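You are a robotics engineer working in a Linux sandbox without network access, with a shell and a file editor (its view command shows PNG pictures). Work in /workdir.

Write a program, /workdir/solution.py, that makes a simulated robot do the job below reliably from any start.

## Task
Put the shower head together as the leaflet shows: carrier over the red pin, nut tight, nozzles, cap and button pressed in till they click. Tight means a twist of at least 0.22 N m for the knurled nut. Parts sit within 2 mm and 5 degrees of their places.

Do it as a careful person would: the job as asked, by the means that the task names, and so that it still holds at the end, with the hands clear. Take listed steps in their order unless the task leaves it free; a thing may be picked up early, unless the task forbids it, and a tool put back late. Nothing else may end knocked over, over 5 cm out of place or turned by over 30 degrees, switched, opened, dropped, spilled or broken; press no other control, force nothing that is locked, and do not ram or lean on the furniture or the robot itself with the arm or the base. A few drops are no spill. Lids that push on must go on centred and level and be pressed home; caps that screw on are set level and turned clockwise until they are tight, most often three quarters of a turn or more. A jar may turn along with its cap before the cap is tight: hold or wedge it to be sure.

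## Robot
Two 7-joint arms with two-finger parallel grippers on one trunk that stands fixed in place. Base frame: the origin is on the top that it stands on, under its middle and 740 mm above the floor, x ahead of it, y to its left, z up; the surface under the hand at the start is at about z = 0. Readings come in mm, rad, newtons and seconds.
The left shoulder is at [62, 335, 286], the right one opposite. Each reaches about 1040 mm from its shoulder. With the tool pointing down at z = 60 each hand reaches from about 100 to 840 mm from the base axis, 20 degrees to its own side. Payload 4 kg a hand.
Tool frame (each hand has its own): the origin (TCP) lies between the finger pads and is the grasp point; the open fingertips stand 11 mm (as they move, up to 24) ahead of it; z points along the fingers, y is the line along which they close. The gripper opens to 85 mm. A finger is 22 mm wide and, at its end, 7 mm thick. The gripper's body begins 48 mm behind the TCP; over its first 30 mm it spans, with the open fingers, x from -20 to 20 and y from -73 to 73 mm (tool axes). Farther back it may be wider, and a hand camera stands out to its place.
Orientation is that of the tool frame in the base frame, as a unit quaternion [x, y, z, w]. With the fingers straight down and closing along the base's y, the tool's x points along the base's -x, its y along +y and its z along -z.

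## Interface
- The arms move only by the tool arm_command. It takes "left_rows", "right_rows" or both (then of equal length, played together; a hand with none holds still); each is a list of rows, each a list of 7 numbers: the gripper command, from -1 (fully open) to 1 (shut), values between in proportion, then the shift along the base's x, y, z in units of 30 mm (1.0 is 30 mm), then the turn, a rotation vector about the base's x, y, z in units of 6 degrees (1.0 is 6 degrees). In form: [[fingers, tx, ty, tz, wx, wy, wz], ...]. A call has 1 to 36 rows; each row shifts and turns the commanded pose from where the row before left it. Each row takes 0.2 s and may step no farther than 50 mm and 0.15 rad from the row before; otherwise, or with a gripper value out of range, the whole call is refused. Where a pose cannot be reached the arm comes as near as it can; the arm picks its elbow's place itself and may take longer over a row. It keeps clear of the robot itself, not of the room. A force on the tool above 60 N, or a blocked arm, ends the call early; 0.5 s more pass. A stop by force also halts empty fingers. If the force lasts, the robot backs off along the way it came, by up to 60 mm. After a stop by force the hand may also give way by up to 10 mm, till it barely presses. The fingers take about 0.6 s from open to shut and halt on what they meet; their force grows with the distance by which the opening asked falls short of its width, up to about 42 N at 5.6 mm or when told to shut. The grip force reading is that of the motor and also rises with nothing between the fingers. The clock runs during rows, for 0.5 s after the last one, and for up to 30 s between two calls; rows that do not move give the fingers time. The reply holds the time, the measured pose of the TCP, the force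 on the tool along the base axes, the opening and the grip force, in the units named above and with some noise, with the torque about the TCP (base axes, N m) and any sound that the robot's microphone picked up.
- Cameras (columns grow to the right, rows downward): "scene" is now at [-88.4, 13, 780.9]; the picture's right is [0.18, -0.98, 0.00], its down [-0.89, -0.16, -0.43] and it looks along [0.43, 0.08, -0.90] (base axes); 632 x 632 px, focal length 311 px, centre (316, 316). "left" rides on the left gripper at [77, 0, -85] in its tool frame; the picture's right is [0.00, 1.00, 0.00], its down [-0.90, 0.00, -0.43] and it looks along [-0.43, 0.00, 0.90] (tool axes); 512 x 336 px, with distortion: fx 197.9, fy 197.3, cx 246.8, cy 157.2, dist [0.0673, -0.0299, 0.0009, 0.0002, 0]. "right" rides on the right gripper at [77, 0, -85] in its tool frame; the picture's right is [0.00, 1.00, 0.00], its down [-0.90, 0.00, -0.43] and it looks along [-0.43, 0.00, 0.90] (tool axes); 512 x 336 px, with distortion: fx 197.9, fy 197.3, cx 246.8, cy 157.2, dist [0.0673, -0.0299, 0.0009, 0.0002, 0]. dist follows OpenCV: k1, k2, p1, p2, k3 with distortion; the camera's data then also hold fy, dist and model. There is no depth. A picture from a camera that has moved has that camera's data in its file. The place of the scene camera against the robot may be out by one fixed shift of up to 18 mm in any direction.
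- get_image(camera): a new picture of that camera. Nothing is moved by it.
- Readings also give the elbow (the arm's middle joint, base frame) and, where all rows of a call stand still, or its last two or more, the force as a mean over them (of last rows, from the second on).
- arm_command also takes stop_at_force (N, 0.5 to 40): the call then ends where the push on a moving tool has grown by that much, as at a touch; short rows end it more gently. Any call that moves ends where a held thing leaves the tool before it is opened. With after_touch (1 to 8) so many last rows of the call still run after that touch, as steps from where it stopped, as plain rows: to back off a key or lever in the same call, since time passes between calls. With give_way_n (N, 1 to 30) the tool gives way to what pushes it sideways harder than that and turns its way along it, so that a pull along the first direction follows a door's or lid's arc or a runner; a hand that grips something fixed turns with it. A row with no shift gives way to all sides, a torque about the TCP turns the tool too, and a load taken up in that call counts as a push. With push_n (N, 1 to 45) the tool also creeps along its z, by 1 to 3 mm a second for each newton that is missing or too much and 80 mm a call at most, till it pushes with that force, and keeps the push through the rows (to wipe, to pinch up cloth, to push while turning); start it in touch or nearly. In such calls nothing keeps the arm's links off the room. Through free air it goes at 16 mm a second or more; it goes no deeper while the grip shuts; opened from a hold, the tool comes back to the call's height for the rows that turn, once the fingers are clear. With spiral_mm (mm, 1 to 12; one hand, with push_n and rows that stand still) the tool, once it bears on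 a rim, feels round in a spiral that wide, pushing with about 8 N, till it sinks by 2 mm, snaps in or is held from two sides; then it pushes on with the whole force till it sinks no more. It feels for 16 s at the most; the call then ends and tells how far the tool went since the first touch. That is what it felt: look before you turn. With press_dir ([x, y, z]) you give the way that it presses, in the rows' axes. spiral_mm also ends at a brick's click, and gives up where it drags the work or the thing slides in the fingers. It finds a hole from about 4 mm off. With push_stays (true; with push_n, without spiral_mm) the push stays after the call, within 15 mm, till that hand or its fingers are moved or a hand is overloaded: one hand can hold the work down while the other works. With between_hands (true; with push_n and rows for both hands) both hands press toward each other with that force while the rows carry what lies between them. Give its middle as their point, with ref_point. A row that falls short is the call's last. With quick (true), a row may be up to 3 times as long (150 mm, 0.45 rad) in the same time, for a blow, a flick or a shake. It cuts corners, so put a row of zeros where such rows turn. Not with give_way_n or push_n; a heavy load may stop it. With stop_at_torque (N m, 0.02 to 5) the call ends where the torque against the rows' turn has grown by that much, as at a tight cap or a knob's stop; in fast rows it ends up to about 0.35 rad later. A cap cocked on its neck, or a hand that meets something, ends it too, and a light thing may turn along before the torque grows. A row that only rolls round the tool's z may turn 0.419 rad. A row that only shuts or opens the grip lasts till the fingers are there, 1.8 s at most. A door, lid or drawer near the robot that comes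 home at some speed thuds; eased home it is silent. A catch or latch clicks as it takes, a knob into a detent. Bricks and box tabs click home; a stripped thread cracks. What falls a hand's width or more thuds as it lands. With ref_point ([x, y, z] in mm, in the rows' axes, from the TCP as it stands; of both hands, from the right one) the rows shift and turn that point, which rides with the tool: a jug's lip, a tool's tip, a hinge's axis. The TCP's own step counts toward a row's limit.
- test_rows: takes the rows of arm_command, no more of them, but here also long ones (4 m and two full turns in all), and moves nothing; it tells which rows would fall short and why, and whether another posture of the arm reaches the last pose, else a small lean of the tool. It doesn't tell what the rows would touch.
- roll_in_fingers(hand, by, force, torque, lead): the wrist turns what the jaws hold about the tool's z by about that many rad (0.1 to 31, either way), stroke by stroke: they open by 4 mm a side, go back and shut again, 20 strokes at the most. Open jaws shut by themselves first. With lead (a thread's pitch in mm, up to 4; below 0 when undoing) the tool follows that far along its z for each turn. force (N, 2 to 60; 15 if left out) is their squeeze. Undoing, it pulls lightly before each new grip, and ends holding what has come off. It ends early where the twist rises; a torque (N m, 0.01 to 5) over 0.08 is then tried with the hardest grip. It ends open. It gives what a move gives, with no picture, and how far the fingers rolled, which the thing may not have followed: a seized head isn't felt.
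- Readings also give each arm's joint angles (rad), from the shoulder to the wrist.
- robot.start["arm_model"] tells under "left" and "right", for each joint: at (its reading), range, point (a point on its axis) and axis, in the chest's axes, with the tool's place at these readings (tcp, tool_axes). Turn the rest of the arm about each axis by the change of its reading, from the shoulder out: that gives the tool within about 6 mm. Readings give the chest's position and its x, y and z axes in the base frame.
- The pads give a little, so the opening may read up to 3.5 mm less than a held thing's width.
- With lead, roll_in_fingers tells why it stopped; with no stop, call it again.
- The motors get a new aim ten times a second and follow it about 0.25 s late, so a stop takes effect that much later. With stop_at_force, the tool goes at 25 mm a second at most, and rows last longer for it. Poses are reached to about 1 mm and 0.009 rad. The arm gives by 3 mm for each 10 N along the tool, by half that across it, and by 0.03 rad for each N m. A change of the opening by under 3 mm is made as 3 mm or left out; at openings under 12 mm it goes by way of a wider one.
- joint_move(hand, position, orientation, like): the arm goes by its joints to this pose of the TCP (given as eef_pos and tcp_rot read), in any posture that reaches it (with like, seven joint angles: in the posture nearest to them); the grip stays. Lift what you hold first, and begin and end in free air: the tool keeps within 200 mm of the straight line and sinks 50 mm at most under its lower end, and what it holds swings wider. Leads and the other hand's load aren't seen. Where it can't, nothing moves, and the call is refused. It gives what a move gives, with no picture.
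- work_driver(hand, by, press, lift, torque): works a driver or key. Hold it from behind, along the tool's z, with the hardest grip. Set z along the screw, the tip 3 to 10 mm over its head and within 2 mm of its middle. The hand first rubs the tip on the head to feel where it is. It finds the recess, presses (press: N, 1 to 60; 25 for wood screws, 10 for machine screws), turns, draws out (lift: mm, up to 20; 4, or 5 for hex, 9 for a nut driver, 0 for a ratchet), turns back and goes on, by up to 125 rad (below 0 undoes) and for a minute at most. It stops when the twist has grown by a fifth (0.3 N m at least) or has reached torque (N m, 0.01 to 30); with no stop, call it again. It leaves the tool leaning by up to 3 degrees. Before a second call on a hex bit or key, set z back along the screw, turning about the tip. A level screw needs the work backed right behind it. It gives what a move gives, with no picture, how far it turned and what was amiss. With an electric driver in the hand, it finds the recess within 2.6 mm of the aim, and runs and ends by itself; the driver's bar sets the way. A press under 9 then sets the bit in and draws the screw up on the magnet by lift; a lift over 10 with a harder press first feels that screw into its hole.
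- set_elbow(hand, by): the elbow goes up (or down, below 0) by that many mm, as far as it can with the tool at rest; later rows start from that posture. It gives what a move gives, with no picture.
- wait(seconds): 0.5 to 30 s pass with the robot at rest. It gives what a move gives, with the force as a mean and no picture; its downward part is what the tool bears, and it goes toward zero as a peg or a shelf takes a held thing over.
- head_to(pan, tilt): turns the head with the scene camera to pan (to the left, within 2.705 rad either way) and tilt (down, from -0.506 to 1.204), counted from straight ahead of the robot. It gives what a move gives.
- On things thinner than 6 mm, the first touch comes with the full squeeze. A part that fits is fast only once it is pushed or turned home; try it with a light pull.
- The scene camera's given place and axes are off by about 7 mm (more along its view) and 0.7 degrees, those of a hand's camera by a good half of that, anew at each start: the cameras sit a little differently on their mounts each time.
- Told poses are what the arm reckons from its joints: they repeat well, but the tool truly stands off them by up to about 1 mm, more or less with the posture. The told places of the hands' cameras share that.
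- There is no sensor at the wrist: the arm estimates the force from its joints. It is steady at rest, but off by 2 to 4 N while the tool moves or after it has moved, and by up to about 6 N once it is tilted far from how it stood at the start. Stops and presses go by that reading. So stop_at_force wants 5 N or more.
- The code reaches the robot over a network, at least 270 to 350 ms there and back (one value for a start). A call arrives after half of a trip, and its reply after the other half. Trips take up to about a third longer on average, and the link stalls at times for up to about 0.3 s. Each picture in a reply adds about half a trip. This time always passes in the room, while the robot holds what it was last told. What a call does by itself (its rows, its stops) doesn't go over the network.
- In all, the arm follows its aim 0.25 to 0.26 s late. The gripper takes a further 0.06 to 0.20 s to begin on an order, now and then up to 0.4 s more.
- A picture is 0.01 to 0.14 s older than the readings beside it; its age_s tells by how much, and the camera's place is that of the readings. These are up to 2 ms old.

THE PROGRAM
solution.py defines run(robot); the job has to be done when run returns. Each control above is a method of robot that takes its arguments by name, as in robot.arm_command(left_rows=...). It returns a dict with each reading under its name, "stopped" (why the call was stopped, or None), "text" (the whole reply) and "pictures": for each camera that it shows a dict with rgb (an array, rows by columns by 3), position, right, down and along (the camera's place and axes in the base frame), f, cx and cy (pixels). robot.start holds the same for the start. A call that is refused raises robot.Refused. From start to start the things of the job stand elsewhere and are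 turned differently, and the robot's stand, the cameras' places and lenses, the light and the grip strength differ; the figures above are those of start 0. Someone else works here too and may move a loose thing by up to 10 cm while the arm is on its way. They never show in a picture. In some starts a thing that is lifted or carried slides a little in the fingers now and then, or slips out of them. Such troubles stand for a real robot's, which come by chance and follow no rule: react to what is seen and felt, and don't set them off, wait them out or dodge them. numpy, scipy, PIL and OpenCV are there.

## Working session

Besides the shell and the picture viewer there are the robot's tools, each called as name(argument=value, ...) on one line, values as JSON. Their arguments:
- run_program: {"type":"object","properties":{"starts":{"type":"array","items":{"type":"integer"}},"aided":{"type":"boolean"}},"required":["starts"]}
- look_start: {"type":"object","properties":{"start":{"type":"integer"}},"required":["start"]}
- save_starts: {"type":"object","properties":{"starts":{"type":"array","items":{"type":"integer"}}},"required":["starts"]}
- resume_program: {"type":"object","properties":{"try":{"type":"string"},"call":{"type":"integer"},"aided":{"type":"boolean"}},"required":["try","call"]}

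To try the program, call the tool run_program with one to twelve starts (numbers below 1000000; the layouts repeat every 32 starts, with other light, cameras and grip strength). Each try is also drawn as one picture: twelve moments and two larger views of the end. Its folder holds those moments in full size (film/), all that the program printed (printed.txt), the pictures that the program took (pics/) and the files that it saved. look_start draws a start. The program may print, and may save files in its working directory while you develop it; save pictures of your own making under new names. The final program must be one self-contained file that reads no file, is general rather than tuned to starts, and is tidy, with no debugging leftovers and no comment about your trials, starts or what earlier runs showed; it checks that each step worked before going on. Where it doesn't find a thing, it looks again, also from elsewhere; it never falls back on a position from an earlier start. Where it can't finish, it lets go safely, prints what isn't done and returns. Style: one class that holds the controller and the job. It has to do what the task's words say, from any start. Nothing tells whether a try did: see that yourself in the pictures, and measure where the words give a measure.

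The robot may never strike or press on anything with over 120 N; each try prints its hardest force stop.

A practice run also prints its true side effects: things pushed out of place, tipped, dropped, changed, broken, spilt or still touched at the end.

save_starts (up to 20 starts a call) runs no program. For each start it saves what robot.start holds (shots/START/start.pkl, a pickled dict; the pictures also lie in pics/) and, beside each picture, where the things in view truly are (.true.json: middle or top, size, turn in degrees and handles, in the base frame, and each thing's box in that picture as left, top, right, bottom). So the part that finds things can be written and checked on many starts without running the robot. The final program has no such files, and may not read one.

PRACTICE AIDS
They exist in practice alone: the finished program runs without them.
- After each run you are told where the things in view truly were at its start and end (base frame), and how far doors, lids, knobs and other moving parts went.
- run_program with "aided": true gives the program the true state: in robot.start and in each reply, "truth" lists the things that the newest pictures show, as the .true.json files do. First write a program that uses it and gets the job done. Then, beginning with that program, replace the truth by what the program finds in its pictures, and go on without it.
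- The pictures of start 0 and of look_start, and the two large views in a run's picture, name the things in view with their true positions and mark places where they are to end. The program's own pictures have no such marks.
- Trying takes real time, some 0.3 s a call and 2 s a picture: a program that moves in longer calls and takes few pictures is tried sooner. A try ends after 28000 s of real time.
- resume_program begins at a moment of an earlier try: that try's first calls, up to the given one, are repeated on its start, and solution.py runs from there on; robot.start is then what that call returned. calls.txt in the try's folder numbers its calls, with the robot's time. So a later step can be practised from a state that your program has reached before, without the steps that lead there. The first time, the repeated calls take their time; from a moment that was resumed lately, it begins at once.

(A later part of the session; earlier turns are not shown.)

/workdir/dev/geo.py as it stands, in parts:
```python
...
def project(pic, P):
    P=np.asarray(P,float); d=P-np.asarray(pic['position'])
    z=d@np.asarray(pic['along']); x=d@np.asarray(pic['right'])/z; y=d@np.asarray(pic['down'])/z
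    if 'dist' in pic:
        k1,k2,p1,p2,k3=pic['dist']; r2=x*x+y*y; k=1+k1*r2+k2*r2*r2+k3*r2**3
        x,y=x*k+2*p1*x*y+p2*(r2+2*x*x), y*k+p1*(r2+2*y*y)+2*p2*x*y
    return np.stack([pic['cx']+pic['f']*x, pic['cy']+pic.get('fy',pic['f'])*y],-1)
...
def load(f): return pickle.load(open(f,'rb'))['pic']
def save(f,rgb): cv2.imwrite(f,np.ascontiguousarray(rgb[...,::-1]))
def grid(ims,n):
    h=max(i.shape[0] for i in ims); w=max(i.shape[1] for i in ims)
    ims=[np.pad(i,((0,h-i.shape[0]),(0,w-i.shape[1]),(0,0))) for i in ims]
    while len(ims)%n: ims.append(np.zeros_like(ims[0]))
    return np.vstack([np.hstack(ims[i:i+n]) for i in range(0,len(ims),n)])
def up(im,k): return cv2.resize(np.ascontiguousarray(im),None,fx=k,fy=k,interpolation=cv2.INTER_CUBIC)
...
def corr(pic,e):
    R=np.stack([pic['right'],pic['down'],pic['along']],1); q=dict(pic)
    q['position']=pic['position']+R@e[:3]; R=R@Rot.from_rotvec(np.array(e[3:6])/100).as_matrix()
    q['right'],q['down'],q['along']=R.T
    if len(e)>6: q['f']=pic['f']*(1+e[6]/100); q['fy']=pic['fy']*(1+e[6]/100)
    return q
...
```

```bash
cd /workdir; python3 - <<'E'
import json,pickle,numpy as np,sys
sys.path.insert(0,'dev')
from geo import *
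ab={'water filter':'F','flow limiter':'L','sealing ring':'ring','nozzle carrier':'car','spray face':'face','rain nozzle':'R','jet nozzle':'J','knurled nut':'N','trim cap':'C','mode button':'B','leaflet':'leaf'}
ims=[]
for i in range(16):
    T={}
    for cam in ('scene','left','right'):
        for t in json.load(open(f'shots/{i}/pics/000_{cam}.true.json'))['things']:
            T[(t['name'],tuple(t['centre']))]=t
    print(i,' '.join(f"{ab[t['name']]}({t['centre'][0]:.0f},{t['centre'][1]:.0f}{',%.0f'%t['yaw'] if t['name']=='leaflet' else ''})" for t in T.values() if t['name'] in ab))
    d=pickle.load(open(f'shots/{i}/start.pkl','rb'))
    if i in (1,5,12,9): ims.append(d['pictures']['scene']['rgb'])
save('v/a.png',grid(ims,2))
E
```

```text
0 F(384,-270) L(270,-103) ring(440,237) car(249,245) face(470,471) R(243,-210) J(319,-226) R(173,-164) J(440,-53) R(144,-272) J(263,-314) N(323,-137) C(499,-74) B(149,92) leaf(674,-58,-82)
1 F(673,-169) L(659,194) ring(782,-100) car(767,160) face(966,-90) R(346,-55) J(421,50) R(462,52) J(165,-71) R(558,153) J(438,-134) N(470,-14) C(492,-94) B(653,-129) leaf(583,-323,176)
2 F(503,64) ring(454,209) car(228,324) face(458,376) R(248,-154) J(431,84) R(194,21) J(530,-267) R(208,-355) J(159,-311) N(262,-420) C(394,-182) B(249,-249) leaf(663,68,-87)
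3 F(328,-161) L(447,-321) ring(465,202) car(251,252) face(523,397) R(155,-167) J(213,-53) R(397,-70) J(197,95) R(421,-208) J(179,0) N(344,-72) C(464,-89) B(299,-383) leaf(681,-40,-97)
4 F(522,-91) L(119,-193) ring(442,219) car(209,179) face(304,415) R(279,-200) J(143,-139) R(234,-302) J(194,-90) R(254,-115) J(322,-265) N(285,-335) C(442,57) B(512,-140) leaf(660,-30,-92)
5 F(433,70) L(546,-76) ring(763,-105) car(773,70) face(986,-47) R(218,78) J(420,178) R(334,132) J(645,184) R(304,-54) J(451,10) N(455,-111) C(301,-178) B(350,-73) leaf(615,-306,-176)
6 F(473,22) L(463,-192) ring(434,300) car(263,307) face(365,489) R(87,59) J(171,48) R(245,-164) J(380,-173) R(166,-226) J(377,-274) N(316,-117) C(415,-76) B(438,146) leaf(658,226,-93)
7 F(529,-88) L(446,74) ring(462,171) car(140,143) face(380,346) R(327,-312) J(212,26) R(328,-153) J(435,-62) R(268,-146) J(238,-395) N(89,-221) C(472,-138) B(387,-391) leaf(693,-58,-90)
8 F(494,-128) L(286,-29) ring(776,-69) car(783,114) face(1004,-14) R(329,-4) J(620,155) R(206,-45) J(325,142) R(429,-22) J(441,-108) N(483,149) C(409,36) B(323,199) leaf(672,-284,-175)
9 F(222,-73) L(427,-167) ring(451,234) car(252,415) face(477,414) R(172,-345) J(256,225) R(260,-198) J(510,-2) R(147,165) J(353,-180) N(169,-97) C(337,-351) B(133,-193) leaf(679,27,-82)
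10 F(433,154) L(262,-175) ring(398,277) car(208,292) face(325,499) R(161,-53) J(137,101) R(128,55) J(264,-55) R(467,6) J(405,-118) N(228,-124) C(399,-7) B(301,-192) leaf(624,70,-94)
11 F(274,-74) L(139,-171) ring(450,266) car(159,142) face(469,469) R(308,-327) J(300,-22) R(376,-251) J(229,-23) R(528,3) J(460,58) N(407,-41) C(248,-150) B(414,53) leaf(663,48,-91)
12 F(598,105) L(591,160) ring(334,78) car(445,-216) face(193,-142) R(664,-51) J(443,79) R(640,61) J(819,84) R(711,40) J(797,39) N(630,-139) C(896,85) B(676,135) leaf(529,305,-4)
13 F(464,-36) L(467,-103) ring(462,221) car(160,150) face(256,381) R(263,-277) J(259,-116) R(398,-147) J(373,-78) R(507,105) J(537,-88) N(290,-335) C(291,-169) B(355,-216) leaf(670,-30,-88)
14 F(155,-60) L(395,50) ring(445,358) car(227,294) face(247,531) R(178,118) J(326,-274) R(223,15) J(438,44) R(114,70) J(162,64) N(438,-242) C(306,-77) B(323,-9) leaf(641,251,-90)
15 F(489,172) L(392,159) ring(824,7) car(757,206) face(1022,114) R(586,152) J(202,-13) R(314,136) J(276,-20) R(667,-182) J(297,183) N(395,-55) C(468,-5) B(446,103) leaf(551,-340,174)
```

View /workdir/v/a.png

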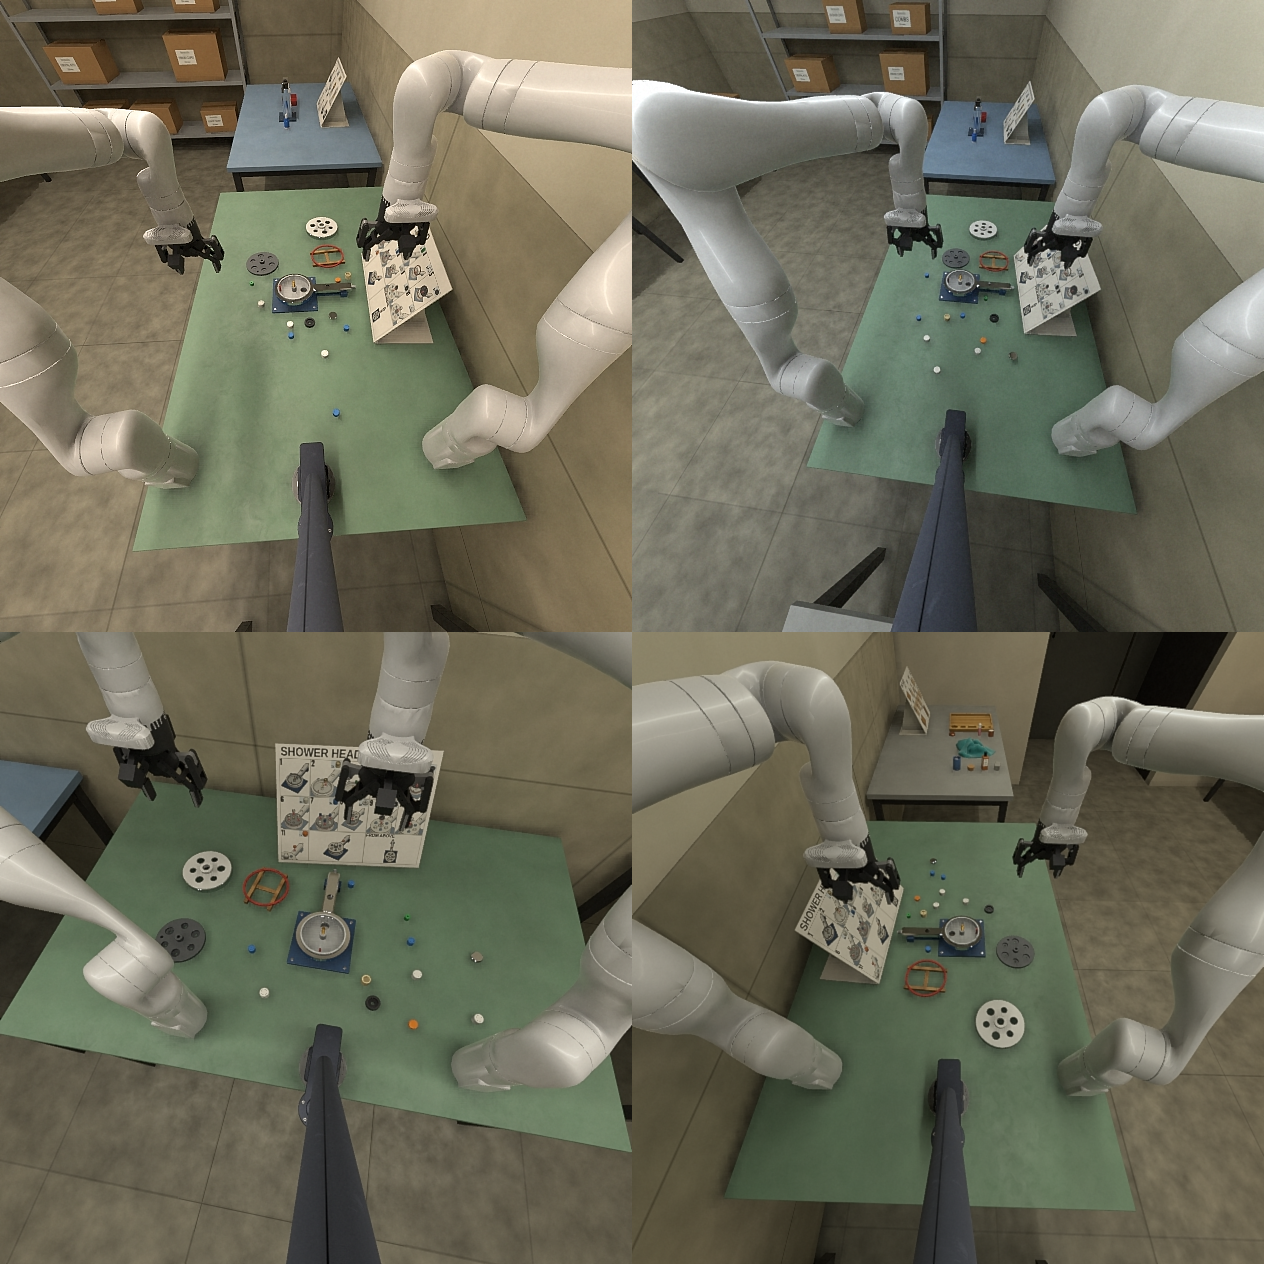

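```bash
cd /workdir; ls runs/0{05,06,07,08,09,10,11,12}_start0/*.pkl | sed 's/.*runs\///' | tr '\n' ' '; python3 - <<'E'
import sys; sys.path.insert(0,'dev')
from geo import *
eL=np.load('dev/e_left.npy'); eR=np.load('dev/e_right.npy')
ims=[]
for n,c,e in [('cap',(499,-74),eR),('filter',(384,-270),eR),('jet',(319,-226),eR),('nut',(323,-137),eR),('lim',(270,-103),eR),('rain',(243,-210),eR),('but',(149,92),eL)]:
    for k in (0,1):
        q=corr(load(f'runs/003_start0/{n}{k}.pkl'),e); u,v=project(q,[*c,8]).astype(int)
        ims.append(up(q['rgb'][max(v-36,0):v+36,max(u-36,0):u+36],3))
save('v/b.png',grid(ims,5))
E
```

```text
005_start0/filter_above.pkl 005_start0/filter_in.pkl 005_start0/filter_left.pkl 005_start0/filter_top.pkl 005_start0/lim_above.pkl 005_start0/lim_in.pkl 005_start0/lim_left.pkl 005_start0/lim_top.pkl 005_start0/ring_above.pkl 005_start0/ring_c.pkl 005_start0/ring_held.pkl 005_start0/ring_in.pkl 005_start0/ring_left.pkl 005_start0/ring_side.pkl 005_start0/ring_top.pkl 006_start0/ring_above.pkl 006_start0/ring_c.pkl 006_start0/ring_held.pkl 006_start0/ring_in.pkl 006_start0/ring_left.pkl 006_start0/ring_sc.pkl 006_start0/ring_side.pkl 006_start0/ring_top.pkl 007_start0/car_above.pkl 007_start0/car_held.pkl 007_start0/car_in.pkl 007_start0/car_left.pkl 007_start0/car_top.pkl 007_start0/noz0_above.pkl 007_start0/noz0_in.pkl 007_start0/noz0_left.pkl 007_start0/noz0_top.pkl 007_start0/noz1_above.pkl 007_start0/noz1_in.pkl 007_start0/noz1_left.pkl 007_start0/noz1_top.pkl 008_start0/noz0_left.pkl 008_start0/noz0_top.pkl 008_start0/press_above.pkl 008_start0/press_in.pkl 008_start0/sp.pkl 009_start0/face_above.pkl 009_start0/face_held.pkl 009_start0/face_in.pkl 009_start0/face_left.pkl 009_start0/face_top.pkl 009_start0/n0.pkl 009_start0/n1.pkl 009_start0/n2.pkl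 009_start0/n3.pkl 009_start0/noz0_left.pkl 009_start0/noz0_top.pkl 009_start0/noz1_left.pkl 009_start0/noz1_top.pkl 009_start0/noz2_left.pkl 009_start0/noz2_top.pkl 009_start0/noz3_left.pkl 009_start0/noz3_top.pkl 009_start0/nut_above.pkl 009_start0/nut_in.pkl 010_start0/roll0.pkl 011_start0/car_left.pkl 011_start0/car_top.pkl 011_start0/face_left.pkl 011_start0/face_top.pkl 011_start0/roll0.pkl 011_start0/roll1.pkl 011_start0/roll2.pkl 011_start0/roll3.pkl 011_start0/roll4.pkl 011_start0/roll5.pkl 011_start0/roll6.pkl 012_start0/but_above.pkl 012_start0/but_in.pkl 012_start0/but_left.pkl 012_start0/but_top.pkl 012_start0/cap_above.pkl 012_start0/cap_held.pkl 012_start0/cap_in.pkl 012_start0/cap_left.pkl 012_start0/cap_top.pkl 012_start0/nut_left.pkl 012_start0/nut_top.pkl 
```

View /workdir/v/b.png

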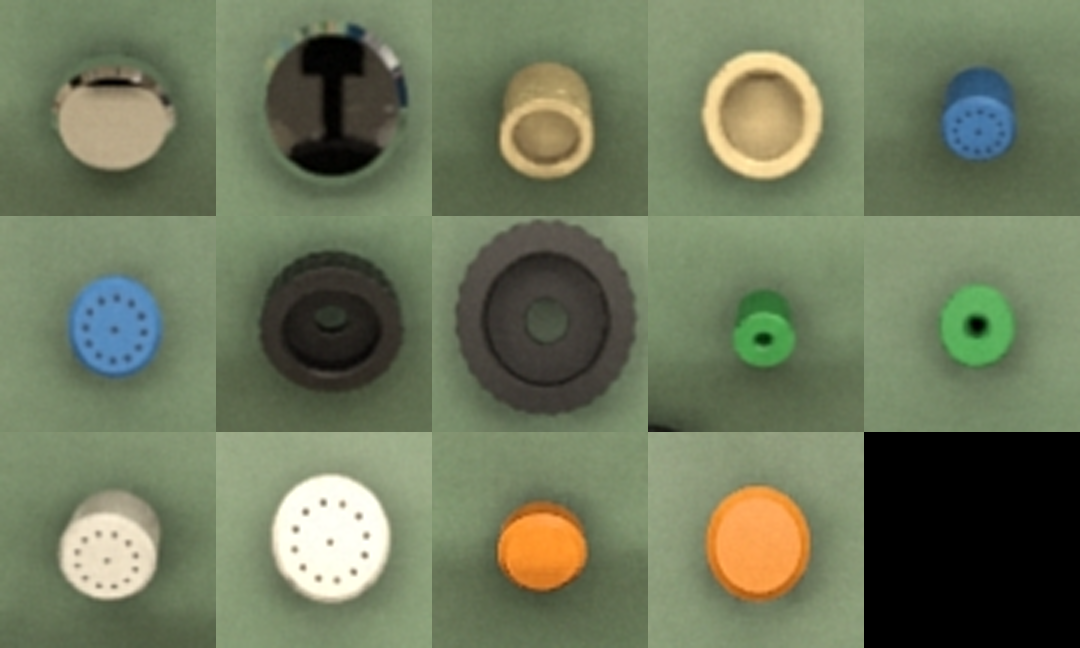

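```bash
cd /workdir; python3 - <<'E'
import sys; sys.path.insert(0,'dev')
from geo import *
ims=[]
for n in ['005_start0/filter_above','005_start0/lim_top','006_start0/ring_above','007_start0/car_above','007_start0/noz1_above','009_start0/face_held','009_start0/nut_above','012_start0/cap_held','012_start0/nut_top']:
    q=load(f'runs/{n}.pkl'); ims.append(q['rgb'][40:336,60:440])
save('v/c.png',grid(ims,3))
E
```

```text
(no output)
```

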